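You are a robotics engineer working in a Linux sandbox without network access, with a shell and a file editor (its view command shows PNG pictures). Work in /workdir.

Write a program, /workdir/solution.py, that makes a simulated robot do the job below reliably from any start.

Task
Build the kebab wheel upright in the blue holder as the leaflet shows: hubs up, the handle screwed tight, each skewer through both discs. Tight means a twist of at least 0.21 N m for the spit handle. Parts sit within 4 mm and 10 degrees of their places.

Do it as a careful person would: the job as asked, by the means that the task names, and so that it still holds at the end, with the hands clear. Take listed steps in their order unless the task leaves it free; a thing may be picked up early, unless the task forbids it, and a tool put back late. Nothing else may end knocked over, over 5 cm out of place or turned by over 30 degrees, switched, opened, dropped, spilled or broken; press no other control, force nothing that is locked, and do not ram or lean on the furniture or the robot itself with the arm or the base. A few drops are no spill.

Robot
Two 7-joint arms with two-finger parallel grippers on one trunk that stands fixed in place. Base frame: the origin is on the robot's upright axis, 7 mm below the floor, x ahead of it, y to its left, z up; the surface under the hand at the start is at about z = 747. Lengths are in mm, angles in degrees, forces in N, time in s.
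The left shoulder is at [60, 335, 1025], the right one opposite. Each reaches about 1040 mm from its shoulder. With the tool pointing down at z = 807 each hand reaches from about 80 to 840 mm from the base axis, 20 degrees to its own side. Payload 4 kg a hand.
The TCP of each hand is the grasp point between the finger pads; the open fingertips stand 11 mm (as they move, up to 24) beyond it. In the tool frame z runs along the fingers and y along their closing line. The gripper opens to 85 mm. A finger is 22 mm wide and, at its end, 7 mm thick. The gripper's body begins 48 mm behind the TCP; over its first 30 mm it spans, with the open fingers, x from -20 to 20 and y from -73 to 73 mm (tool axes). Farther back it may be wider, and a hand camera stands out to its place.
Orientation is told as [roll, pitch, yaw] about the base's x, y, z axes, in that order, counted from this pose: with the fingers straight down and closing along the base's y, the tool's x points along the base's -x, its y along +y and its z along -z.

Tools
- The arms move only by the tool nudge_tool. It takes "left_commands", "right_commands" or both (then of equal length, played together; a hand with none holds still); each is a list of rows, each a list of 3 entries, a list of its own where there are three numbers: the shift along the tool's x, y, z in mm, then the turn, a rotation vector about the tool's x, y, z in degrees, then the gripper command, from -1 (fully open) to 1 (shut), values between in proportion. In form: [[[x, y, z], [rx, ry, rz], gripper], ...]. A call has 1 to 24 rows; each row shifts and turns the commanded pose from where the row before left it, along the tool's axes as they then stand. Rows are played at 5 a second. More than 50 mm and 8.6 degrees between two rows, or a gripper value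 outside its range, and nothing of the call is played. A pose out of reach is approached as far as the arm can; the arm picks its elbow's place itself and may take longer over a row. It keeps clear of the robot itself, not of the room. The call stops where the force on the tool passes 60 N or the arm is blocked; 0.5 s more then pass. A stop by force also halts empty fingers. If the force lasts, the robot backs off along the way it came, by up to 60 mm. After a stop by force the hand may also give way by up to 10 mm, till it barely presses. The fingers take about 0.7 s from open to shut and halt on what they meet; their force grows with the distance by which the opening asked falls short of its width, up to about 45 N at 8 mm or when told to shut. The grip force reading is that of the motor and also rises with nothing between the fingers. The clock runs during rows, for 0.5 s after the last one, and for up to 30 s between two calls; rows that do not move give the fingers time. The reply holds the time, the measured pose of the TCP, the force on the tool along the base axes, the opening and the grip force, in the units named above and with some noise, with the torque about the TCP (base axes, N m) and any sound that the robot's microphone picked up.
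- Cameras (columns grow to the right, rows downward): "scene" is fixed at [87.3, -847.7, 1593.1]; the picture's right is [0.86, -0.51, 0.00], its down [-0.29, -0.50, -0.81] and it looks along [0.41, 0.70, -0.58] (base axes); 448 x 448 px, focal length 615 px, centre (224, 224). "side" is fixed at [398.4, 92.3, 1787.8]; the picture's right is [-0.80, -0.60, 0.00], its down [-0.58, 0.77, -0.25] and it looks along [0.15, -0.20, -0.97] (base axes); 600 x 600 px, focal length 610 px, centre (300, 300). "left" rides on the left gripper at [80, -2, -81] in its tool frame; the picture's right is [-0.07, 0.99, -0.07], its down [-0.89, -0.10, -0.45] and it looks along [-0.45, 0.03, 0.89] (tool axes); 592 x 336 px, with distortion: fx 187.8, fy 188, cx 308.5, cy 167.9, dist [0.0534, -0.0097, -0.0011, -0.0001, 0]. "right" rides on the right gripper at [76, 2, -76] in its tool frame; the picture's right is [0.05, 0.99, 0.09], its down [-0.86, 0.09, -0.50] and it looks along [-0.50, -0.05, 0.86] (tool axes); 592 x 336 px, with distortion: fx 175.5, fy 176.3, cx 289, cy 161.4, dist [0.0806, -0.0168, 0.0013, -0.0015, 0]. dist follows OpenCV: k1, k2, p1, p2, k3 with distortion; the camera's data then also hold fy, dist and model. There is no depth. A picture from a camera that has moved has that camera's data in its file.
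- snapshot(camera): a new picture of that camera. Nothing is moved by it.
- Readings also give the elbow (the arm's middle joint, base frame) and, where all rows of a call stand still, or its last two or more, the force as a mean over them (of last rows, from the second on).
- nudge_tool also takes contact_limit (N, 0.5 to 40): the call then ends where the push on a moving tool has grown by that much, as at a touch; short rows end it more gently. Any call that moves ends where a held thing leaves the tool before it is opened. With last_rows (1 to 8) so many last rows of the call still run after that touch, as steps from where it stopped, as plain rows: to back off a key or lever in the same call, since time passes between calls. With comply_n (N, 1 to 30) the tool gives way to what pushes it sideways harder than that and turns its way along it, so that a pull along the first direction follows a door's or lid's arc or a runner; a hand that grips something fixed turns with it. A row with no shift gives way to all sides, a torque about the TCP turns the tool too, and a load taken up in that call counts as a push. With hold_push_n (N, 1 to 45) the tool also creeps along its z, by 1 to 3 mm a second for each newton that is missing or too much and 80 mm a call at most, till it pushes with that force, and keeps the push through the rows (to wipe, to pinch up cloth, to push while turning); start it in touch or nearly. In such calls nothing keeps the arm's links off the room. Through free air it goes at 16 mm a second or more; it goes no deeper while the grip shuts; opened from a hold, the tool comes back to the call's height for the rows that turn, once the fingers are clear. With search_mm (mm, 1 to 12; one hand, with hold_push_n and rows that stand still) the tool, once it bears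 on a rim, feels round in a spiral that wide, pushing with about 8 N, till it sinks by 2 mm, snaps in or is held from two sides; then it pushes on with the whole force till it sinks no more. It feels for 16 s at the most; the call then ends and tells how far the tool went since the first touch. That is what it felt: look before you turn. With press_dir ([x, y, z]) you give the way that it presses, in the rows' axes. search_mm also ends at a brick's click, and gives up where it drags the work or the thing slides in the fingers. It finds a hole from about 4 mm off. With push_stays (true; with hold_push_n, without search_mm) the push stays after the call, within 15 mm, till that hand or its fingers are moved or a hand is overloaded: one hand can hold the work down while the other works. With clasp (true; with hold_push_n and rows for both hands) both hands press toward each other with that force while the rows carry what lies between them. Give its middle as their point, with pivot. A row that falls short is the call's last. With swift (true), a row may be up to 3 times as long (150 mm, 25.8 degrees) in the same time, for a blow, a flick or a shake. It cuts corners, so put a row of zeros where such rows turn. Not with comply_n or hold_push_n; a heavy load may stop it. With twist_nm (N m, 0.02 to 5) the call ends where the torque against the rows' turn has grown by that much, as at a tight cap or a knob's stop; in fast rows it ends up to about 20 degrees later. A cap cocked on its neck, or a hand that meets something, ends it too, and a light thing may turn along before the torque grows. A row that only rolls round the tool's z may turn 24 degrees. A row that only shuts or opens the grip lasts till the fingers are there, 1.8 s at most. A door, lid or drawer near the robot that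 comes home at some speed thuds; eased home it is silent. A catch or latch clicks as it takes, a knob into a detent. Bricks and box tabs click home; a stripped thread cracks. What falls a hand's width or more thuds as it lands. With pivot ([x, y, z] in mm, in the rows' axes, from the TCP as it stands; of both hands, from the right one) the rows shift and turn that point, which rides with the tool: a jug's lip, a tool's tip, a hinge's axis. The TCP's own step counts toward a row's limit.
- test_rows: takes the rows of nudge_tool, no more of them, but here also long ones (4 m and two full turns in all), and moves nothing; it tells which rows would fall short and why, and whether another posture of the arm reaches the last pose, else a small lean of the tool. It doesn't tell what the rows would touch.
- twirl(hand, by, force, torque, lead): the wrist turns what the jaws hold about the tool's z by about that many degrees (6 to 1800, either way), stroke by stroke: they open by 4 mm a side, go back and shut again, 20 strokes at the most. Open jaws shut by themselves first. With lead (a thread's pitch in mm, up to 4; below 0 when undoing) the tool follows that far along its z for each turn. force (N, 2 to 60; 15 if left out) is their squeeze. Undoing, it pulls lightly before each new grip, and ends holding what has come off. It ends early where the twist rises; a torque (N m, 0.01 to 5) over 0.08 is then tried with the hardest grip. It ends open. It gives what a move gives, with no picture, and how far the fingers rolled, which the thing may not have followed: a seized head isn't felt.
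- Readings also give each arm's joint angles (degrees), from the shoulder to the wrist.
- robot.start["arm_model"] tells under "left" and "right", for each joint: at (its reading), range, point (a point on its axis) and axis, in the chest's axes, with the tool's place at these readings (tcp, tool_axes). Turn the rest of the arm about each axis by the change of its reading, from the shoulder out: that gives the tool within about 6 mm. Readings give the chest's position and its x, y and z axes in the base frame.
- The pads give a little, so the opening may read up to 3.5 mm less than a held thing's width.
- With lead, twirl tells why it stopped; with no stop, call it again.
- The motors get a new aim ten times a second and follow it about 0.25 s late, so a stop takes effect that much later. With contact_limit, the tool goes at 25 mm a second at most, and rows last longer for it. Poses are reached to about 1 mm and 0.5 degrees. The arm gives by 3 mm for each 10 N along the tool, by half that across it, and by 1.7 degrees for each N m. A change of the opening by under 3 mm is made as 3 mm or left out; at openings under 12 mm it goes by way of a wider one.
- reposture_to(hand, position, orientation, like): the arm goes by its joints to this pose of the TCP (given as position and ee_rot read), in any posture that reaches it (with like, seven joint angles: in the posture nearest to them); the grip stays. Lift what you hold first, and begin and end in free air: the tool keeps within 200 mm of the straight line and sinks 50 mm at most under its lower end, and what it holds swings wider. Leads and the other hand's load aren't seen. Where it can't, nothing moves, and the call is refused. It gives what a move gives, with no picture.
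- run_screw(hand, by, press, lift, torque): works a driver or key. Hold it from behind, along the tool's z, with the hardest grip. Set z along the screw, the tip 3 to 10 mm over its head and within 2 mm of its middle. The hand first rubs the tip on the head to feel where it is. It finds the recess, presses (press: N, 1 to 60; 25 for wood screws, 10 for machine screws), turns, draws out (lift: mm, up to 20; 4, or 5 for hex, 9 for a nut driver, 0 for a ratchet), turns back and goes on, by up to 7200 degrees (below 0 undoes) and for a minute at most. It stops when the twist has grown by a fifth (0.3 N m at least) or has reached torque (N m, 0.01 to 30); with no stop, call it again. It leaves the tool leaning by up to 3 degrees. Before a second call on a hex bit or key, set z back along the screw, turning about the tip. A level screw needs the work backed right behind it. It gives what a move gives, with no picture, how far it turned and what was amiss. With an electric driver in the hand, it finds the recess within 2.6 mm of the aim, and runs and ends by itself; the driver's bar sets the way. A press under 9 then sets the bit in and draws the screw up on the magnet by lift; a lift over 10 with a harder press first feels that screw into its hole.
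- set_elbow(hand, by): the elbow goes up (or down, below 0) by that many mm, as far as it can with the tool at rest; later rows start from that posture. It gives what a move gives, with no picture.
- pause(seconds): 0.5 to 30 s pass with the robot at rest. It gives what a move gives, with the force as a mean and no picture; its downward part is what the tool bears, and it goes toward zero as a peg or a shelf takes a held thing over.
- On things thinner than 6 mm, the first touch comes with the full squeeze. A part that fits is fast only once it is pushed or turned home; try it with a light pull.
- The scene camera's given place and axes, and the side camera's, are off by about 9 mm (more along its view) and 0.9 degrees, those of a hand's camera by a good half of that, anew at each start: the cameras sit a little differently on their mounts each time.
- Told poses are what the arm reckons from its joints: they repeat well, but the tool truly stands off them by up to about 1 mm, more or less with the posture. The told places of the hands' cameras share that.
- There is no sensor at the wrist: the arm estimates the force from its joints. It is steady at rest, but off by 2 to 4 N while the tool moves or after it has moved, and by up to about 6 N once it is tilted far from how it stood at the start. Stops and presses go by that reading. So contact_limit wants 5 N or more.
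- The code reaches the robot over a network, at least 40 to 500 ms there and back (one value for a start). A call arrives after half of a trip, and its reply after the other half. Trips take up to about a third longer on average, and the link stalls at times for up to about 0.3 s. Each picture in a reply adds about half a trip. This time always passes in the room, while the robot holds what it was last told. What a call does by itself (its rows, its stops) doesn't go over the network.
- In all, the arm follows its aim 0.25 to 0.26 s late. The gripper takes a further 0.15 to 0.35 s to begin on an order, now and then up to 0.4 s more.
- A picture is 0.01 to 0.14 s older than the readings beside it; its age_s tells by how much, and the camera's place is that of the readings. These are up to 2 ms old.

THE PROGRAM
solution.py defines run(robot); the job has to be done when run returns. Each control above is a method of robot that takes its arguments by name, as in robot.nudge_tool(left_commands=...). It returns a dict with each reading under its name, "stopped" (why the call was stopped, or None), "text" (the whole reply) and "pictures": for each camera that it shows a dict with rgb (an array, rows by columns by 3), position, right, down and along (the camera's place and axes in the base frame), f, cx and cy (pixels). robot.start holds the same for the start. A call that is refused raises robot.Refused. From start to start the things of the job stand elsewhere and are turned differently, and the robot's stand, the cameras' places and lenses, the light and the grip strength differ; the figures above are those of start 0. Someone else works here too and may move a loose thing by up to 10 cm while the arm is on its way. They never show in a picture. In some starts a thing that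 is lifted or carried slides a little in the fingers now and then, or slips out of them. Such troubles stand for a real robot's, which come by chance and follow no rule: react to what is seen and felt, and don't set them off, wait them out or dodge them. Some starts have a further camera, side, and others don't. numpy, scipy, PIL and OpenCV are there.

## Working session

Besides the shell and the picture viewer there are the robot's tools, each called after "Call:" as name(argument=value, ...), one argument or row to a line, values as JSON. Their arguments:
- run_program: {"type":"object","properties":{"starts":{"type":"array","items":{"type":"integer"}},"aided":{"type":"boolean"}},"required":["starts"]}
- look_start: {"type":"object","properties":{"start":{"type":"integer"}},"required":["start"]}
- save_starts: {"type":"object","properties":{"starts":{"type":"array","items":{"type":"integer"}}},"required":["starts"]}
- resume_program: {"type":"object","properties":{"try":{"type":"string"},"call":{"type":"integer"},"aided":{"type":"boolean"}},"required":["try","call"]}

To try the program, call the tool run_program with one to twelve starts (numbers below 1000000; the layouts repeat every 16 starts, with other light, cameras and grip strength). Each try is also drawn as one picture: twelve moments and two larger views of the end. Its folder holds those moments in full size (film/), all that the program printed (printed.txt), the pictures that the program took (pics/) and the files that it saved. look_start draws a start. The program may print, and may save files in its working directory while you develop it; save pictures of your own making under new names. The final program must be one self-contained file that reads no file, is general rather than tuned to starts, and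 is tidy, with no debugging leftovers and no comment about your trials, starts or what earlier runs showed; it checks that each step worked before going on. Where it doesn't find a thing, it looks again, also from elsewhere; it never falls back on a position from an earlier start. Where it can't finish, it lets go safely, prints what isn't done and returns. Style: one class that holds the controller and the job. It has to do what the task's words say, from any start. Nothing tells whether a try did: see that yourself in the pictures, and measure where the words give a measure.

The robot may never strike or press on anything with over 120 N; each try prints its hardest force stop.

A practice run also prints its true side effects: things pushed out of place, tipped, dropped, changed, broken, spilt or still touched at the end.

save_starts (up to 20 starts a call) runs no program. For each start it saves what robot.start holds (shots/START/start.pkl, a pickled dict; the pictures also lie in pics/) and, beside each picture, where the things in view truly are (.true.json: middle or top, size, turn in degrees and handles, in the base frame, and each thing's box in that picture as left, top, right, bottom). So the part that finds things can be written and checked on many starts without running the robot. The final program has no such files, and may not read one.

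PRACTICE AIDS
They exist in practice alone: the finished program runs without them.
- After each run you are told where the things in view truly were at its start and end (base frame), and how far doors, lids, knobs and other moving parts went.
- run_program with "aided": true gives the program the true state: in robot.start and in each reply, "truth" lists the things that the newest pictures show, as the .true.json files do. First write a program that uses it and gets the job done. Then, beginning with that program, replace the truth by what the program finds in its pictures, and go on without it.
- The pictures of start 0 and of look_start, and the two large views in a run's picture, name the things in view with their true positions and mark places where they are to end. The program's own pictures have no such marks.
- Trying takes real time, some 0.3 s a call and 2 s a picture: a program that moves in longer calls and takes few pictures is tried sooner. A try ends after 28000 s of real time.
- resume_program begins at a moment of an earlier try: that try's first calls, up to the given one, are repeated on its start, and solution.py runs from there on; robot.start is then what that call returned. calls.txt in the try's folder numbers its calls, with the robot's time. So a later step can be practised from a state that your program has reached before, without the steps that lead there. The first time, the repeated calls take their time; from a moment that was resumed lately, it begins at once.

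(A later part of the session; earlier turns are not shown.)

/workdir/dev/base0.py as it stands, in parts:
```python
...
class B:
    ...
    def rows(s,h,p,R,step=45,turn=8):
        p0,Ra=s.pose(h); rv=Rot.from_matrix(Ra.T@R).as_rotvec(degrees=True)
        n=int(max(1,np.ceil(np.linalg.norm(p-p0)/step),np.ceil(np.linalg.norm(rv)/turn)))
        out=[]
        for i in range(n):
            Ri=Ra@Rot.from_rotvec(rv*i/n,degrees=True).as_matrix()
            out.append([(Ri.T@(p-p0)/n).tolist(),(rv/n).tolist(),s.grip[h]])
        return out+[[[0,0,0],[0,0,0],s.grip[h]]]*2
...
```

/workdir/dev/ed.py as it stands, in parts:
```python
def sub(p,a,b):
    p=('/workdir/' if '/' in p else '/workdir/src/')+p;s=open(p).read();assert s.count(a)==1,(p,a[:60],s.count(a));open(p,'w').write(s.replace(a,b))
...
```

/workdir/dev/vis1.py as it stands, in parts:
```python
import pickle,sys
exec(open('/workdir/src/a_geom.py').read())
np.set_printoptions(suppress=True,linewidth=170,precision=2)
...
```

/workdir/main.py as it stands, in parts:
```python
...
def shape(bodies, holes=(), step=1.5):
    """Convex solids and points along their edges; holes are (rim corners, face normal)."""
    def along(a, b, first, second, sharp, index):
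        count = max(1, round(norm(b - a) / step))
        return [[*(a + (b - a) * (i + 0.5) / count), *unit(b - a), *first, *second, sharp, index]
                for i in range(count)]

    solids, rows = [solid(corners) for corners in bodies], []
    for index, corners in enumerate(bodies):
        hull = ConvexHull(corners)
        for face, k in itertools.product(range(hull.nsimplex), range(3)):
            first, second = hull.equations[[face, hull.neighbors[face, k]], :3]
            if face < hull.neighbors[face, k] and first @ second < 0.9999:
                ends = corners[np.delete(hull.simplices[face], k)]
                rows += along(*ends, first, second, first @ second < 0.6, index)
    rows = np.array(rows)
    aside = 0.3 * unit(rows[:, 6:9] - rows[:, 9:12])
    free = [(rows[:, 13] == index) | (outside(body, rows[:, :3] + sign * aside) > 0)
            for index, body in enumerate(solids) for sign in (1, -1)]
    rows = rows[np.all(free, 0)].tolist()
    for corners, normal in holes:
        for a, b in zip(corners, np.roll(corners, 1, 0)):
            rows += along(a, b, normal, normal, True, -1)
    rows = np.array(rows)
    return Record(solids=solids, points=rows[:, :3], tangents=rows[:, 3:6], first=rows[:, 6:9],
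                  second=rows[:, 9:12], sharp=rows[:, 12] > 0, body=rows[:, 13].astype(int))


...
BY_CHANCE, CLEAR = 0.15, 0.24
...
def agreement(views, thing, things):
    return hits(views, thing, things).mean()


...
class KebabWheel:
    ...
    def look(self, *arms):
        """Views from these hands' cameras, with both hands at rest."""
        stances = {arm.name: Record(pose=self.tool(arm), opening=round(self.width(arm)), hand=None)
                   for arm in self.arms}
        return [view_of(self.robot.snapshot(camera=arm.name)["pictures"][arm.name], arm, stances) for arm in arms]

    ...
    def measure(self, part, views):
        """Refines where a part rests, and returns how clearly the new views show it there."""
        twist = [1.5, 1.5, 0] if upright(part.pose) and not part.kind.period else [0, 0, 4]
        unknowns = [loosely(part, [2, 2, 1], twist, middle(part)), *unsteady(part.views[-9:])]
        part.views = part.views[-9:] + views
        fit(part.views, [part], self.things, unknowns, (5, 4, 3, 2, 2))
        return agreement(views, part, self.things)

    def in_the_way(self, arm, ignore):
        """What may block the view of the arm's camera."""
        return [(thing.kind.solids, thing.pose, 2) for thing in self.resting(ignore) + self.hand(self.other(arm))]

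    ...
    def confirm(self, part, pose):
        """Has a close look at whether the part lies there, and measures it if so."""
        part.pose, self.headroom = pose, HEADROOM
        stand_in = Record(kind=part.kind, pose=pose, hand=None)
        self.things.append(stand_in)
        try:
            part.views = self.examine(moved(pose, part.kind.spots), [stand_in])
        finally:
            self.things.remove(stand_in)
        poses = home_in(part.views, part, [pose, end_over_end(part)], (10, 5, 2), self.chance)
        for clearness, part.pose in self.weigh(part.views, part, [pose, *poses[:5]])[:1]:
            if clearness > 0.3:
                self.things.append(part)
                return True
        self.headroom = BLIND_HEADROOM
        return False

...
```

```bash
cd /workdir && cat src/c_arm.py; grep -n "\.body\b" src/*.py dev/*.py | head
```

```text
# ---------------------------------------------------------------- the arms

WRIST, UPPER_ARM, FOREARM = 309.3, 421.0, 314.5
STRETCH, FOLD = 722.0, 290.0
EASY_POSTURE = [0, 15, 0, 85, 0, 80, 150]
FOREARM_ROLL, BACK_BEND = 135, 50
FULLY_OPEN, LET_GO, HOVER = 85.0, 9.0, 25.0


def fingertip(opening):
    """How far the fingertips stand beyond the TCP."""
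    return np.sqrt(57.15 ** 2 - (opening / 2 - 5.2) ** 2) - 32.7


@lru_cache(None)
def gripper(opening):
    """The hand in its tool frame: convex solids, and balls that cover them."""
    y, tip = opening / 2, fingertip(opening)
    pad = grid([-11, 11], [y, y + 7.5], [tip - 38, tip])
    back = np.vstack([grid([-11, 11], [y + 7, y + 14], [tip - 38, tip - 12]), grid([-11, 11], [y + 7], [tip - 5])])
    links = np.vstack([grid([-14, 14], [y, y + 16], [tip - 37]), grid([-14, 14], [y + 33], [tip - 45]),
                       grid([-20, 20], [y - 1, y + 14], [tip - 46]), grid([-20, 20], [5, 20], [-85]),
                       grid([-14, 14], [45, 66 + y / 6], [tip - 90, tip - 103])])
    bodies = [(corners * [1, side, 1], spacing, radius) for side in (1, -1)
              for corners, spacing, radius in ((pad, 7.6, 0), (back, 9, 1), (links, 14, 3))]
    bodies += [(grid([-21, 21], [-43, 43], [-100, -48]), 13, 2), (grid([38, 110], [-27, 27], [-125, -72]), 18, 4),
               (grid([-58, -30], [-24, 24], [-125, -80]), 18, 4), (grid([30, 88], [-50, 50], [-178, -143]), 20, 5)]
    solids, balls = [], [[0, 0, z, 41] for z in range(-115, -300, -25)] + [[0, 0, -95, 36]]
    for corners, spacing, radius in bodies:
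        solids.append(solid(corners))
        inner = grid(*(np.linspace(a, b, int(np.ceil((b - a) / spacing)) + 1)
                       for a, b in zip(corners.min(0), corners.max(0))))
        depth = -outside(solids[-1], inner)
        skin = np.unique(np.vstack([corners, inner[(depth > -3) & (depth < 0.6 * spacing)]]), axis=0)
        balls += np.column_stack([skin, np.full(len(skin), radius)]).tolist()
    solids.append(solid(lathe((41, -85), (45, -350), sides=10)))
    return Record(solids=solids, balls=np.array(balls))


def pad_edges(*lines):
    """The edges of the open finger pads that the hand's own camera sees, from one pad's pairs of ends."""
    ends = np.vstack([np.multiply(lines, [1, side, 1]) for side in (1, -1)])
    points = np.vstack([np.linspace(a, b, 16) for a, b in ends])
    faces = np.tile(X, (len(points), 1))
    return Record(name="finger pads", colour=None, length=0, solids=[], points=points, first=faces, second=faces,
                  tangents=np.repeat(unit(ends[:, 1] - ends[:, 0]), 16, 0), sharp=np.ones(len(points), bool))


OPEN_PADS = pad_edges([(-7, 42.3, 10.1), (8, 42.3, 10.1)], [(-10.9, 42.7, 5), (-10.9, 42.7, -15)],
                      [(10, 44, 9), (10, 48.5, 9)], [(10.7, 49.6, 7), (10.7, 49.6, -2)])


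def spun(pose, model):
    """The poses in which a part of this kind is the same as in the given one."""
    return np.array([pose @ turn(Z * spin) for spin in np.arange(0, 360, model.period or 15)])


def hold(model, dislike, height, tilt, depth, aside=0.0, roll=0, spin=0, width=None, radius=0):
    """A way to grasp a part, as the tool's poses in its frame; the pads pinch it depth behind their tips."""
    width = width or model.width
    pose = shift(Z * height + radius * toward(spin)) @ leaning(spin, tilt) \
        @ shift([-aside, 0, depth - fingertip(width)]) @ turn(Z * roll)
    return Record(poses=spun(np.eye(4), model) @ pose, width=width, dislike=dislike + roll / 90)


def loose_holds(model, heights, spins=(0,), tilts=range(45, 136, 15), rolls=(0, 180), dislike=4, depth=4, width=None):
    """Holds that serve to move a long part from wherever it lies, but not to fit it."""
    return [hold(model, dislike + (height != heights[0]) + abs(spin) / 10, height, tilt, depth, 0, roll, spin, width)
            for height, tilt, spin, roll in itertools.product(heights, tilts, spins, rolls)]


HOLDS = {
    ROD: [hold(ROD, abs(tilt - 65) / 10 + dislike, height, tilt, depth, spin=spin, roll=roll)
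          for height, tilt in ((92, 50), (95, 65), (80, 78), (120, 78), (130, 90)) for roll in (0, 180)
          for dislike, depth, spin in ((0, 9, 30), (3, 3, 30), (1.5, 7, 42), (1.5, 7, 18), (3, 3, 0))],
    DISC: [hold(DISC, dislike, 13, tilt, 5, 3, roll, spin) for spin in (0, 20, 40)
           for dislike, tilt, roll in ((1.5, 20, 0), (0.5, 30, 0), (0.5, 40, 0), (1, 58, 180))],
    SLEEVE: [hold(SLEEVE, abs(tilt - 45) / 20 + (12 - depth) / 2, 72, tilt, depth)
             for tilt in (30, 45, 60, 75, 90) for depth in (12, 8, 3)],
    HANDLE: [hold(HANDLE, tilt / 20, 22.5, tilt, depth, roll=roll)
             for tilt, depth in ((15, 6), (30, 6), (45, 5), (60, 7), (75, 8), (90, 9)) for roll in (0, 180)],
    SKEWER: [hold(SKEWER, abs(tilt - 30) / 20, 154, tilt, 8) for tilt in (15, 25, 35, 45, 55, 65, 80)]
    + [hold(SKEWER, 5, 155, tilt, depth) for tilt, depth in ((80, 2.5), (90, 4))]}
LOOSE_HOLDS = {
    ROD: loose_holds(ROD, (106, 30, 165)),
    DISC: [hold(DISC, 4, 13, tilt, 5, 3, 180, spin) for spin in (0, 20, 40) for tilt in (0, 20, 40)]
    + [hold(DISC, tilt / 10, PLATE / 2, tilt, 7, 0, 180, 30, width=71, radius=40) for tilt in (140, 150, 160)],
    SLEEVE: loose_holds(SLEEVE, (50, 15, 85), (0, -5, 5)),
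    HANDLE: loose_holds(HANDLE, (22.5, 11, 34), (0, -15, 15))
    + loose_holds(HANDLE, [22.5], (0, -11, 11, 22), (80, 90, 100), (90, 270), width=HANDLE.length),
    SKEWER: loose_holds(SKEWER, (152, 164, 142)) + loose_holds(SKEWER, (152, 142), (0, -5, 5), [90], depth=2)
    + loose_holds(SKEWER, (115, 90, 65, 40, 20), width=4, dislike=12)}

SCREW_PINCH, SCREW_OPENING = Z * (fingertip(HANDLE.width) - 12), HANDLE.width + HANDLE.slack


def pinched(part, pose):
    """Whether a held part would be between the pads in this pose."""
    x, y, z = moved(pose, part.kind.points).T
    return ((abs(x) < 12) & (abs(y) > part.width / 2 - 3) & (z < fingertip(part.width))).any()


def reach_for(origin, grasp):
    """The tool's poses on its way to a grasp on a part in a place, and with the part out of there."""
    seat = seat_of(origin)
    grasp, lift = seat @ grasp, seat[:3, 2] * origin.travel + Z * 12
    return np.stack([grasp @ shift(-Z * 55), grasp @ shift(-Z * 25), grasp, shift(lift) @ grasp], -3)


def lower_to(seated, travel):
    """The tool's poses on its way down to where its part is seated, and back."""
    return np.stack([shift(Z * (travel + HOVER)) @ seated, shift(Z * travel / 2) @ seated, seated,
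                     seated @ shift(-Z * 45)], -3)


def outlooks(count=20000):
    """Many orientations of the tool, each with a point in front of its camera."""
    draws = np.random.default_rng(0).uniform([0, 0, 0, -0.6, -0.45, 135], [360, 95, 360, 0.6, 0.25, 290], (count, 6))
    return (np.array([leaning(*angles) for angles in draws[:, :3]]),
            np.column_stack([draws[:, 3:5], np.ones(count)]) * draws[:, 5:])


def matching(pose, other, model):
    """Of the poses in which a part of this kind is the same as in the given one, the nearest to the other."""
    spin = heading((inv(pose) @ other)[:, 0])
    return pose @ turn(Z * (spin - wrap(spin, model.period) if model.period else spin))


def linkage(model, chest):
    """The arm's joints in the base frame, with their ranges kept short of turning the wrist over."""
    axes = unit(np.array(model["axis"])) @ chest[:3, :3].T
    x, _, z = model["tool_axes"]
    points, limits = moved(chest, model["point"]), np.array(model["range"]).T
    limits[:, 4] = -FOREARM_ROLL, FOREARM_ROLL
    limits[0, 5] = -BACK_BEND
    return Record(axes=axes, points=points, at=np.array(model["at"]), limits=limits,
                  tool=chest @ frame(model["tcp"], z, x), shoulder=points[1])


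def forward(links, joints):
    """The tool's pose, and each joint's place and axis, at these joint angles."""
    pose, points, axes = np.eye(4), [], []
    for axis, point, angle in zip(links.axes, links.points, joints - links.at):
        points.append(pose[:3, :3] @ point + pose[:3, 3])
        axes.append(pose[:3, :3] @ axis)
        pose = pose @ turn(axis * angle, point)
    return pose @ links.tool, np.array(points), np.array(axes)


def postures(links, joints, path, margin=5):
    """The joint angles that the arm goes through along a path, or None if it would reach an end of its range."""
    low, high = links.limits + [[margin], [-margin]]
    low, high, result = np.minimum(low, joints - 1), np.maximum(high, joints + 1), []
    for goal in path:
        for _ in range(8):
            pose, points, axes = forward(links, joints)
            error = np.r_[(goal[:3, 3] - pose[:3, 3]) / 500, cv2.Rodrigues(goal[:3, :3] @ pose[:3, :3].T)[0][:, 0]]
            if norm(error) < 0.003:
                break
            slopes = np.vstack([np.cross(axes, pose[:3, 3] - points).T / 500, axes.T])
            step = np.degrees(slopes.T @ np.linalg.solve(slopes @ slopes.T + 1e-4 * np.eye(6), error))
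            joints = joints + step / max(1, abs(step).max() / 12)
        else:
            return None
        if (joints < low).any() or (joints > high).any():
            return None
        result.append(joints)
    return result


def wrist_of(pose):
    return pose[..., :3, 3] - WRIST * pose[..., :3, 2]


def within_reach(links, pose, spare=15):
    """The pose, drawn in toward the shoulder as far as need be."""
    span = wrist_of(pose) - links.shoulder
    level = np.sqrt(max((STRETCH - spare) ** 2 - span[2] ** 2, 1))
    return shift(np.r_[span[:2], 0] * min(0, level / norm(span[:2]) - 1)) @ pose


def raised_elbow(links, poses):
    """Where the elbow is for these tool poses when it is as high as can be."""
    span = wrist_of(poses) - links.shoulder
    length, ahead = norm(span, axis=-1, keepdims=True), unit(span)
    reach = (UPPER_ARM ** 2 - FOREARM ** 2 + length ** 2) / (2 * length)
    rise = np.sqrt(np.maximum(UPPER_ARM ** 2 - reach ** 2, 0))
    return links.shoulder + reach * ahead + rise * unit(Z - ahead[..., 2:] * ahead)


def strain(links, poses):
    """How awkward tool poses are with the elbow up: 0 is easy, infinite is out of reach."""
    span = wrist_of(poses) - links.shoulder
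    length, forearm = norm(span, axis=-1), unit(wrist_of(poses) - raised_elbow(links, poses))
    bend = np.degrees(np.arccos(np.clip((forearm * poses[..., :3, 2]).sum(-1), -1, 1)))
    excess = [(length - 670) / 40, (370 - length) / 60, (bend - 90) / 15, (35 - bend) / 12,
              (poses[..., 2, 2] - forearm[..., 2]) / 0.4, (abs(span[..., 1]) - 300) / 80,
              (340 - norm(wrist_of(poses)[..., :2], axis=-1)) / 40]
    return np.where((length > STRETCH) | (length < FOLD) | (bend > 110), np.inf, (np.maximum(excess, 0) ** 2).sum(0))


def glide(start, goal, long_way=False, stride=24.0, swing=7.0):
    """Poses from start to goal: the TCP on a straight line, the roll either way round."""
    change = inv(start) @ goal
    x, y, z, w = Rotation.from_matrix(change[:3, :3]).as_quat()
    roll = wrap(2 * np.degrees(np.arctan2(z, w)))
    tilt = turn_of(change @ turn(-Z * roll))
    roll -= long_way * np.copysign(360, roll)
    count = int(max(norm(change[:3, 3]) / stride, np.hypot(norm(tilt) * 1.4, roll) / swing)) + 1
    return [start @ shift(change[:3, 3] * u) @ turn(tilt * u) @ turn(Z * roll * u)
            for u in np.arange(1, count + 1) / count]


def through(stops, **pace):
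    return [pose for a, b in zip(stops, stops[1:]) if not np.allclose(a, b) for pose in glide(a, b, **pace)]


def windings(links, joints, chain):
    """The ways round, short or long, by which the wrist gets to a chain of poses and along it."""
    start, onward = forward(links, joints)[0], [chain[0]] + through(chain, stride=40)
    return [long_way for long_way in (False, True) if postures(
        links, joints, [within_reach(links, pose) for pose in glide(start, chain[0], long_way, 50, 12)] + onward, 7)]


def arch(links, start, goal, rise, long_way):
    """A path that crosses over at a height above its lower end."""
    height = min(start[2, 3], goal[2, 3]) + rise
    first, last = (within_reach(links, shift(Z * (height - pose[2, 3])) @ pose, 0) if pose[2, 3] < height else pose
                   for pose in (start, goal))
    between = [within_reach(links, pose) for pose in glide(first, last, long_way, 29, 8)[:-1]]
    return through([start, first, *between, last, goal], stride=30, swing=8.4) or [goal]


def clearance(balls, things):
    """The least gap between each set of balls (x, y, z, radius) and the things, up to 40 mm."""
    flat = balls.reshape(-1, 4)
    gaps = np.full(len(flat), 40.0)
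    for thing in things:
        centres = np.array([body.centre for body in thing.kind.solids])
        size = max(norm(body.centre - centres[0]) + body.radius for body in thing.kind.solids)
        offset = flat[:, :3] - moved(thing.pose, centres[0])
        near = np.flatnonzero(np.einsum("ij,ij->i", offset, offset) < (size + flat[:, 3] + 40) ** 2)
        local = moved(inv(thing.pose), flat[near, :3])
        for body in thing.kind.solids if len(near) else ():
            gap = norm(local - body.centre, axis=1) - body.radius
            close = gap - flat[near, 3] < 25
            gap[close] = np.maximum(gap[close], outside(body, local[close]))
            gaps[near] = np.minimum(gaps[near], gap - flat[near, 3])
    return gaps.reshape(balls.shape[:-1]).min(-1)


def carried(poses, balls):
    """Balls given in the tool frame, at each of the poses."""
    poses = np.asarray(poses)
    centres = balls[:, :3] @ poses[:, :3, :3].transpose(0, 2, 1) + poses[:, None, :3, 3]
    return np.concatenate([centres, np.broadcast_to(balls[:, 3:], (len(poses), len(balls), 1))], -1)
```

```bash
cd /workdir && cp -r src src_ctx7 && grep -n "CLEAR\|BY_CHANCE\|agreement(" src/*.py && cat src/d_vision.py
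```

```text
src/d_vision.py:7:BY_CHANCE, CLEAR = 0.15, 0.24
src/d_vision.py:273:def agreement(views, thing, things):
src/d_vision.py:370:    return [(BY_CHANCE + (clear - BY_CHANCE).sum() / most + 0.15 * (colour - 0.7), pose)
src/f_find.py:29:            if agreement(views, holder, []) > 0.35:
src/f_find.py:41:            found.append((agreement(views, thing, self.things), thing.pose))
src/f_find.py:91:        return agreement(views, part, self.things)
src/f_find.py:146:                if self.measure(handle, self.look(arm)) < CLEAR:
src/g_hand.py:40:            if agreement(views, thing, self.things) < BY_CHANCE:
src/g_hand.py:97:        if self.measure(part, views) < CLEAR or not sits(part, grasp.origin, 6):
src/g_hand.py:260:        if agreement(part.views, part, self.things) < 0.2 or place.targets and not sits(part, place):
src/h_job.py:132:            if agreement(views, part, self.things) < 0.2 or not sits(part, part.place, 6):


# ---------------------------------------------------------------- vision

QUARTER_TURN = np.array([[0, 1], [-1, 0]])
DIRECTIONS = 8
BY_CHANCE, CLEAR = 0.15, 0.24
FINEST_SCALE = 0.75  # pixels per mm; a closer view tells no more, since the outlines are only so exact


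def lens(picture):
    return np.array([[picture["f"], 0, picture["cx"]], [0, picture.get("fy", picture["f"]), picture["cy"]], [0, 0, 1]])


def told_place(picture):
    return frame(picture["position"], picture["along"], picture["right"])


def view_of(picture, arm, stances):
    """A hand camera's picture without distortion, with where both hands stood."""
    matrix, size = lens(picture), picture["rgb"].shape[1::-1]
    source = cv2.initUndistortRectifyMap(matrix, np.array(picture.get("dist", np.zeros(5)), float), None, matrix,
                                         size, cv2.CV_32FC2)[0]
    rgb = cv2.remap(picture["rgb"], source, None, cv2.INTER_CUBIC, borderMode=cv2.BORDER_REPLICATE)
    stances[arm.name].pose = told = told_place(picture) @ inv(arm.told_mount)
    framed = np.pad(((source > 3) & (source < np.array(size) - 4)).all(2)[3:-3, 3:-3], 3)
    return Record(rgb=rgb, framed=framed, lens=matrix, hand=arm.name, mount=arm.mount, stances=stances, told=told,
                  maps={})


def camera(view):
    return view.stances[view.hand].pose @ view.mount.pose


def placed(view, thing):
    """The thing's pose when the view was taken; a held thing's own pose is in the tool frame."""
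    return view.stances[thing.hand].pose @ thing.pose if thing.hand else thing.pose


def project(view, points):
    rays = moved(inv(camera(view)), points) @ view.lens.T
    return rays[..., :2] / np.maximum(rays[..., 2:], 1)


def pixel_index(view, pixels):
    height, width = view.framed.shape
    return (np.clip(pixels[..., 1] + 0.5, 0, height - 1).astype(np.int32) * width
            + np.clip(pixels[..., 0] + 0.5, 0, width - 1).astype(np.int32))


def sample(image, pixels):
    return cv2.remap(image, pixels.astype(np.float32), None, cv2.INTER_CUBIC, borderMode=cv2.BORDER_REPLICATE)


def blurred(image, sigma):
    return cv2.GaussianBlur(image.astype(np.float32), (0, 0), sigma)


def kept(function):
    """Computes a map of a view only once."""
    def lookup(view, *how):
        key = function.__name__, how
        if key not in view.maps:
            view.maps[key] = function(view, *how)
        return view.maps[key]
    return lookup


@kept
def light(view):
    return blurred((view.rgb / 255) ** 2.2, 0.6)


@kept
def uncovered(view):
    """The pixels that show the room and not a hand."""
    mask = view.framed.astype(np.uint8)
    for stance in view.stances.values():
        for body in gripper(stance.opening).solids:
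            corners = moved(stance.pose, body.corners)
            ahead = moved(inv(camera(view)), corners)[:, 2] > 8
            if ahead.mean() > 0.7:
                hull = cv2.convexHull(project(view, corners[ahead]).astype(np.int32))
                cv2.fillConvexPoly(mask, hull, 0)
    return cv2.erode(mask, np.ones((9, 9), np.uint8)).astype(np.float32)


@kept
def edge_maps(view, slack):
    """For each direction, how much more than by chance there is an edge within slack pixels."""
    image = blurred(np.log(view.rgb + 40.0), 0.9)
    dx, dy = (cv2.Sobel(image, cv2.CV_32F, *order, scale=1 / 8) for order in ((1, 0), (0, 1)))
    dx, dy = (d + 1.5 * (d - d.mean(2, keepdims=True)) for d in (dx, dy))
    slopes = [norm(dx * np.cos(a) + dy * np.sin(a), axis=2) for a in np.arange(DIRECTIONS) * np.pi / DIRECTIONS]
    maps = []
    for index, slope in enumerate(slopes):
        strength = np.maximum(slope - 1.5 * slopes[index - DIRECTIONS // 2] - 0.008, 0)
        strength = strength / (cv2.dilate(strength, np.ones((5, 5))) + 0.04)
        strength = cv2.dilate(strength, cv2.getStructuringElement(cv2.MORPH_ELLIPSE, (2 * slack + 1,) * 2))
        maps.append((strength - cv2.blur(strength, (25, 25))) * view.framed)
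    return np.array(maps, np.float32).ravel()


@kept
def colour_map(view, colour):
    """From 0 to 1, how well each pixel suits a colour, judged against the bench's own."""
    image = blurred(view.rgb, 0.8) + 4
    bench = np.median(image[uncovered(view) > 0], 0)
    red, green, blue = np.moveaxis(np.log(image), 2, 0)
    warmth, bench_warmth = red - blue, np.log(bench[0] / bench[2])
    shade = np.log(image.max(2) / bench.max())
    contrast = np.log(image + 16) - np.log(cv2.medianBlur(view.rgb, 61) + 20.0)
    suits = {"odd": norm(4 * contrast - 3 * contrast.mean(2, keepdims=True), axis=2) / 0.3 - 1.3,
             "blue": -warmth / 0.3 - 0.5,
             "steel": np.minimum(2.2 - 3 * abs(warmth) / max(bench_warmth, 0.3), 3 * shade + 2.5),
             "brass": np.minimum((warmth - bench_warmth) / 0.3, (green - blue) / 0.25 - 1.2),
             "black": np.minimum(-2.5 * shade - 1, 2.5 - 3 * abs(warmth)),
             "maroon": np.minimum((red - green - np.log(bench[0] / bench[1])) / 0.1, -3 * shade)}[colour]
    return (np.clip(suits, 0, 1) * uncovered(view)).astype(np.float32).ravel()


def hidden(eye, points, blockers):
    """Which points are covered from the eye by (solids, pose, margin) blockers."""
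    covered = np.zeros(len(points), bool)
    for solids, pose, margin in blockers:
        back = inv(pose)
        local = moved(back, points)
        origin = moved(back, eye)
        rays = origin - local
        for body in solids:
            nearest = np.clip(((body.centre - local) * rays).sum(1) / (rays * rays).sum(1), 0, 1)
            near = ~covered & (norm(local + nearest[:, None] * rays - body.centre, axis=1) < body.radius + margin)
            if near.any() and outside(body, origin) > 12:
                depth = margin - local[near] @ body.planes[:, :3].T - body.planes[:, 3]
                rate = rays[near] @ body.planes[:, :3].T + 1e-9
                covered[near] = np.where(rate < 0, depth / rate, 0).max(1, initial=0) \
                    < np.where(rate > 0, depth / rate, 1).min(1, initial=1)
    return covered


def contour(view, model, pose, most, blockers=None):
    """Up to so many points of the model's edges as the view sees them, their pixels and normals."""
    eye = camera(view)[:3, 3]
    rays = moved(inv(pose), eye) - model.points
    first, second = (np.einsum("ij,ij->i", rays, face) > 0 for face in (model.first, model.second))
    chosen = np.flatnonzero((first != second) | (model.sharp & first))
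    chosen = chosen[np.linspace(0, len(chosen) - 1, min(most, len(chosen))).astype(int)]
    points = moved(pose, model.points[chosen])
    if blockers is not None:
        seen = view.framed.ravel()[pixel_index(view, project(view, points))]
        seen[seen] = ~hidden(eye, points[seen], [(model.solids, pose, -0.05), *blockers])
        chosen, points = chosen[seen], points[seen]
    pixels = project(view, points)
    normals = unit(project(view, points + 0.1 * model.tangents[chosen] @ pose[:3, :3].T) - pixels) @ QUARTER_TURN
    return points, pixels, normals


def blockers_of(view, thing, things):
    """All that may cover the thing in the view."""
    if thing.kind is OPEN_PADS:
        return []
    return [(other.kind.solids, placed(view, other), -0.3) for other in things if other is not thing] \
        + [(gripper(stance.opening).solids, stance.pose, 2.0) for stance in view.stances.values()]


def edge_strengths(view, index, normals, slack):
    direction = np.round(np.arctan2(normals[:, 1], normals[:, 0]) / np.pi * DIRECTIONS).astype(int) % DIRECTIONS
    return edge_maps(view, slack)[index + direction * view.framed.size]


def scores(view, model, pose, offsets, slack, most, blockers=None):
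    """How well the view shows the model at the pose plus each offset, and what share of it is in sight."""
    points, _, normals = contour(view, model, pose, most, blockers)
    to_pixels = (view.lens @ inv(camera(view))[:3]).astype(np.float32)
    steps = (offsets @ to_pixels[:, :3].T).astype(np.float32)

    def indices(spots):
        rays = steps[:, None] + (spots @ to_pixels[:, :3].T + to_pixels[:, 3]).astype(np.float32)
        return pixel_index(view, rays[..., :2] / np.maximum(rays[..., 2:], 1))

    index = indices(points)
    sight = uncovered(view).ravel()[index] if blockers is None else np.ones(index.shape, np.float32)
    score = (edge_strengths(view, index, normals, slack) * sight).sum(1) / most
    if model.colour:
        weight = 0.25 if slack else 0.08
        score += weight * colour_map(view, model.colour)[indices(moved(pose, model.spots))].mean(1)
    return score, sight.sum(1) / most


def distinct(model, found, count, apart):
    """The best of the (score, pose) pairs, without those that lie close to a better one."""
    chosen, marks = [], np.full((1, 2, 3), np.inf)
    for score, pose in sorted(found, key=lambda item: -item[0]):
        ends = moved(pose, [0 * Z, model.length * Z])
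        if len(chosen) < count and norm(marks - ends, axis=2).max(1).min() > apart:
            chosen.append((score, pose))
            marks = np.vstack([marks, [ends]])
    return chosen


def snap(views, thing, things, poses, offsets, slack=1, count=1, most=240):
    """The thing's likeliest (score, pose) pairs among the poses and offsets, which are given in its parent frame."""
    total, sight = np.zeros((2, len(poses), len(offsets)))
    for view in views:
        parent = view.stances[thing.hand].pose if thing.hand else np.eye(4)
        blockers = None if things is None else blockers_of(view, thing, things)
        for index, pose in enumerate(poses):
            score, share = scores(view, thing.kind, parent @ pose, offsets @ parent[:3, :3].T, slack, most, blockers)
            total[index] += score
            sight[index] += share
    found = [(row[index], shift(offsets[index]) @ pose)
             for row, pose in zip(total / (sight + 1), poses) for index in np.argsort(-row)[:8]]
    return distinct(thing.kind, found, count, 5)


def best_views(views, point, count):
    return sorted(views, key=lambda view: norm(camera(view)[:3, 3] - point)
                  + 400 * (1 - uncovered(view).ravel()[pixel_index(view, project(view, point))]))[:count]


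def proposals(views, model, low, high, floor, count):
    """The likeliest things of a kind that rest on the bench between two corners."""
    tile, step = (60, 3) if len(model.rests) == 1 else (180, 5)
    offsets, found = grid(*[np.arange(-tile / 2, tile / 2, step)] * 2, [0]), []
    for centre in grid(*(np.arange(a + tile / 2, b + tile / 2, tile) for a, b in zip(low, high)), [floor]):
        nearest = best_views(views, centre, 4)
        for pose in shift(centre) @ np.array(model.rests):
            score, sight = np.sum([scores(view, model, pose, offsets, 1, 48) for view in nearest], 0)
            score /= sight + 1
            found += [(score[index], shift(offsets[index]) @ pose) for index in np.argsort(-score)[:12]]
    things = [Record(kind=model, pose=pose, hand=None) for _, pose in distinct(model, found, 8 * count, 20)]
    yaws = np.unique(np.array([-1, 0, 1]) * norm(turn_of(model.rests[:2][-1] @ inv(model.rests[0]))) / 3)
    for thing in things:
        poses = [turn(Z * yaw, middle(thing)) @ thing.pose for yaw in yaws]
        thing.score, thing.pose = snap(views, thing, None, poses, grid(*[np.arange(-12, 12.1, 1.5)] * 2, [0]), 0)[0]
    return sorted(things, key=lambda thing: -thing.score)[:count]


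def edges_near(view, pixels, normals, reach):
    """For each pixel the way to the likeliest edge along its normal, and that edge's clearness from 0 to 1."""
    if reach > 4:
        slides = grid(*[range(-reach, reach + 1)] * 2)
        slide = slides[edge_strengths(view, pixel_index(view, pixels + slides[:, None]), normals, 1).sum(1).argmax()]
        way, clearness = edges_near(view, pixels + slide, normals, 3)
        return way + normals @ slide, clearness
    steps = np.arange(-reach - 1, reach + 1.01, 0.5)
    lines = pixels[:, None] + steps[:, None] * normals[:, None]
    left, middle, right = (sample(light(view), lines + side * (normals @ QUARTER_TURN)[:, None])
                           for side in (-1.2, 0, 1.2))
    profile = (left + middle + right) / 3
    gain = (np.maximum(profile.mean(1, keepdims=True), 0) + 0.015) ** -0.7
    slope = norm((profile[:, 2:] - profile[:, :-2]) * gain, axis=2)
    sideways = norm((left - right)[:, 2:-2] * gain, axis=2) / 2.4
    before, at, after = slope[:, :-2], slope[:, 1:-1], slope[:, 2:]
    strength = np.maximum(at - sideways - 0.015, 0) * ((at >= after) & (at > before))
    clear = strength / (strength + 0.06)
    best = np.arange(len(pixels)), (clear * np.exp(-0.5 * (steps[2:-2] / (0.6 * reach)) ** 2)).argmax(1)
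    fraction = 0.25 * (before[best] - after[best]) / np.minimum(before[best] - 2 * at[best] + after[best], -1e-6)
    return steps[2:-2][best[1]] + np.clip(fraction, -0.3, 0.3), clear[best]


def hits(views, thing, things):
    """From 0 to 1, how well each visible point of the thing's outline lies on a clear edge."""
    clear = [np.zeros(15)]
    for view in views:
        _, pixels, normals = contour(view, thing.kind, placed(view, thing), 300, blockers_of(view, thing, things))
        if len(pixels):
            way, clearness = edges_near(view, pixels, normals, 2)
            clear.append(clearness * np.exp(-0.5 * (way / 0.7) ** 2))
    return np.concatenate(clear)


def agreement(views, thing, things):
    return hits(views, thing, things).mean()


def tint(views, thing, things):
    """From 0 to 1, how well the thing has its kind's colour where it is in sight."""
    suits = [[0]]
    for view in views:
        spots = moved(placed(view, thing), thing.kind.spots)
        index = pixel_index(view, project(view, spots))
        covered = hidden(camera(view)[:3, 3], spots, blockers_of(view, thing, things))
        seen = (uncovered(view).ravel()[index] > 0) & ~covered
        suits.append(colour_map(view, thing.kind.colour)[index[seen]])
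    return np.concatenate(suits).mean()


def bore_shade(views, handle, things):
    """From 0 to 1, how much darker the middle of the handle's foot is than the face round it."""
    spots = moved(handle.pose, np.vstack([ring(1.5, -0.3, 12), ring(8, -0.3, 12)]))
    shades, weights = [0], [1e-3]
    for view in views:
        eye, pixels = camera(view)[:3, 3], project(view, spots)
        if moved(inv(handle.pose), eye)[2] < 0 and view.framed.ravel()[pixel_index(view, pixels)].all() \
                and not hidden(eye, spots, blockers_of(view, handle, things)).any():
            inner, outer = sample(light(view), pixels.reshape(2, 12, 2)).sum(2)
            shades.append(1 - inner.mean() / np.percentile(outer, 30))
            weights.append((np.linalg.svd(pixels[12:] - pixels.mean(0))[1].min() / 20) ** 4)
    return np.average(shades, weights=weights)


def loosely(holder, give, twist, pivot=None):
    """An unknown for fit: a pose that may shift and turn by about so much along its parent's axes."""
    spread = np.maximum(np.r_[np.broadcast_to(give, 3), np.broadcast_to(twist, 3)], 1e-3)
    pivot = holder.pose[:3, 3] if pivot is None else pivot
    return Record(holder=holder, start=holder.pose, pivot=np.array(pivot, float), spread=spread, change=np.zeros(6))


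def unsteady(views):
    """Unknowns for fit: how far the hands stood off their told poses when they took the views."""
    stances = [view.stances[view.hand] for view in views]
    for view, stance in zip(views, stances):
        stance.pose = view.told
    return [loosely(stance, 0.5, 0.03) for stance in stances]


def fit(views, fitted, things, unknowns, reaches=(3, 2, 2)):
    """Adjusts the unknown poses (of things, hands and camera mounts) till the outlines lie on edges."""
    stiffness = np.concatenate([unknown.spread for unknown in unknowns]) ** -2.0
    state = np.concatenate([unknown.change for unknown in unknowns])
    for reach in reaches:
        slopes, ways, weights = [np.zeros((0, len(state)))], [[]], [[]]
        for view, thing in itertools.product(views, fitted):
            if thing.kind is OPEN_PADS and (thing.hand != view.hand or view.stances[view.hand].opening < 84):
                continue
            points, pixels, normals = contour(view, thing.kind, placed(view, thing), 500,
                                              blockers_of(view, thing, things))
            if not len(points):
                continue
            pull = np.column_stack([((project(view, points + 0.1 * axis) - pixels) * normals).sum(1) * 10
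                                    for axis in (X, Y, Z)])
            stance, rows = view.stances[view.hand], np.zeros((len(points), len(state)))
            for index, unknown in enumerate(unknowns):
                holder = unknown.holder
                sign = (holder is thing) + (holder is view.stances.get(thing.hand)) \
                    - (holder is stance) - (holder is view.mount)
                if sign:
                    parent = view.stances[holder.hand].pose if holder.hand else np.eye(4)
                    lever = moved(inv(parent), points) - unknown.pivot - state[6 * index:6 * index + 3]
                    local = sign * pull @ parent[:3, :3]
                    rows[:, 6 * index:6 * index + 6] = np.hstack([local, np.radians(np.cross(lever, local))])
            way, clearness = edges_near(view, pixels, normals, reach)
            noise = np.maximum(norm(pull, axis=1) / FINEST_SCALE, 1)
            slopes.append(rows / noise[:, None])
            ways.append(way / noise)
            weights.append(clearness ** 2 * np.minimum(norm(pull, axis=1), 1.5))
        slopes, ways, weights = np.vstack(slopes), np.concatenate(ways), np.concatenate(weights)
        step = np.zeros(len(state))
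        for _ in range(6):
            trust = weights / (1 + ((ways - slopes @ step) / (reach / 4)) ** 2)
            step = np.linalg.solve((slopes.T * trust) @ slopes + np.diag(stiffness),
                                   slopes.T @ (trust * ways) - stiffness * state)
        state += step
        for unknown, change in zip(unknowns, state.reshape(-1, 6)):
            unknown.change = change.copy()
            unknown.holder.pose = shift(change[:3]) @ turn(change[3:], unknown.pivot) @ unknown.start


def refit(views, thing, things, poses, leeway):
    """Fits the thing from each of the poses, and returns (clearness, pose) pairs; leeway makes its unknown.

    Outline that one pose hides and another shows counts as no better than chance.
    """
    results = []
    for thing.pose in poses:
        fit(views, [thing], things, [leeway(thing)], (4, 3, 2, 2))
        results.append((hits(views, thing, things), tint(views, thing, things), thing.pose))
    most = max((len(clear) for clear, _, _ in results), default=0)
    return [(BY_CHANCE + (clear - BY_CHANCE).sum() / most + 0.15 * (colour - 0.7), pose)
            for clear, colour, pose in results]


def patches(views, model, things, low, high, least=0.25, spare=2, count=10):
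    """Clouds of points between two corners that have a kind's colour and belong to no known thing."""
    points = grid(*(np.arange(a, b, 5) for a, b in zip(low, high)))
    votes, sight = np.zeros((2, len(points)))
    for view in views:
        index = pixel_index(view, project(view, points))
        votes += colour_map(view, model.colour)[index]
        sight += uncovered(view).ravel()[index]
    votes /= sight + 1
    points, votes = points[votes > least], votes[votes > least]
    free = clearance(np.pad(points, [(0, 0), (0, 1)])[:, None], things) > spare
    points, votes, clouds = points[free], votes[free] - (points[free, 2] - low[2]) / 1000, []
    while len(points) and len(clouds) < count:
        near = norm(points - points[votes.argmax()], axis=1) < 50
        clouds.append(points[near & (votes > 0.8 * votes.max())])
        points, votes = points[~near], votes[~near]
    return clouds


def home_in(views, thing, poses, spreads, chance):
    """Improves poses of a thing that may lie in any attitude by ever smaller random turns; the best come first."""
    heart, offsets = thing.kind.spots.mean(0), grid(*[[-2, -1, 0, 1, 2]] * 3)
    for spread in spreads:
        tries = [pose @ turn(chance.normal(0, spread, 3) * bool(index), heart)
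                 for pose in poses for index in range(300 // len(poses))]
        poses = [pose for _, pose in snap(views, thing, None, tries, offsets * (1 + spread / 4), count=12, most=80)]
    return poses


def poses_on(views, model, cloud, chance, count=20000):
    """Of many random poses that touch a cloud of points, those with the most spots on the kind's colour."""
    poses = np.tile(np.eye(4), (count, 1, 1))
    poses[:, :3, :3] = Rotation.from_quat(chance.normal(size=(count, 4))).as_matrix()
    spots = model.spots @ poses[:, :3, :3].transpose(0, 2, 1)
    poses[:, :3, 3] = chance.choice(cloud, count) - spots[range(count), chance.integers(len(model.spots), size=count)]
    spots += poses[:, None, :3, 3]
    votes = sum(colour_map(view, model.colour)[pixel_index(view, project(view, spots))].sum(1) for view in views)
    return poses[np.argsort(-votes)[:300]]
```

```bash
cd /workdir && cat > /tmp/e1.py <<'EOF'
exec(open('/workdir/dev/ed.py').read())
sub('a_geom.py', '''first=rows[:, 6:9],
                  second=rows[:, 9:12], sharp=rows[:, 12] > 0, body=rows[:, 13].astype(int))''', '''first=rows[:, 6:9],
                  second=rows[:, 9:12], sharp=rows[:, 12] > 0)''')
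sub('c_arm.py', 'x, y, z, w = Rotation', '_, _, z, w = Rotation')
sub('f_find.py', '''    def in_the_way(self, arm, ignore):''', '''    def faint(self, clearness, wanted):
        """Whether a thing is seen less clearly than wanted; after several setbacks less has to do."""
        return clearness < wanted * (1 - 0.06 * max(self.setbacks - 1, 0))

    def in_the_way(self, arm, ignore):''')
sub('f_find.py', 'if self.measure(handle, self.look(arm)) < CLEAR:', 'if self.faint(self.measure(handle, self.look(arm)), CLEAR):')
sub('f_find.py', 'if clearness > 0.3:', 'if not self.faint(clearness, SURE):')
sub('g_hand.py', 'if self.measure(part, views) < CLEAR or not', 'if self.faint(self.measure(part, views), CLEAR) or not')
sub('g_hand.py', 'if agreement(part.views, part, self.things) < 0.2 or', 'if self.faint(agreement(part.views, part, self.things), LIKELY) or')
sub('h_job.py', 'if agreement(views, part, self.things) < 0.2 or', 'if self.faint(agreement(views, part, self.things), LIKELY) or')
sub('d_vision.py', 'BY_CHANCE, CLEAR = 0.15, 0.24', 'BY_CHANCE, LIKELY, CLEAR, SURE = 0.15, 0.2, 0.24, 0.3  # how well an outline lies on edges')
EOF
python3 /tmp/e1.py && ./build.sh && cmp main.py solution.py && tail -5 solution.py && awk 'length>120' solution.py | wc -l && (python3 -m pyflakes solution.py 2>/dev/null || true) && grep -n "print(\|open(\|np.save\|imwrite" solution.py; md5sum solution.py
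```

```text
        print("Not done: " + "; ".join(left) if left else f"The wheel is built; its handle took {self.twist:.2f} N m.")


def run(robot):
    KebabWheel(robot).build()
0
1833:                print(f"Setback: {trouble}")
1837:        print("Not done: " + "; ".join(left) if left else f"The wheel is built; its handle took {self.twist:.2f} N m.")
f1ca916b9247892065c402aa4562bcb6  solution.py
```

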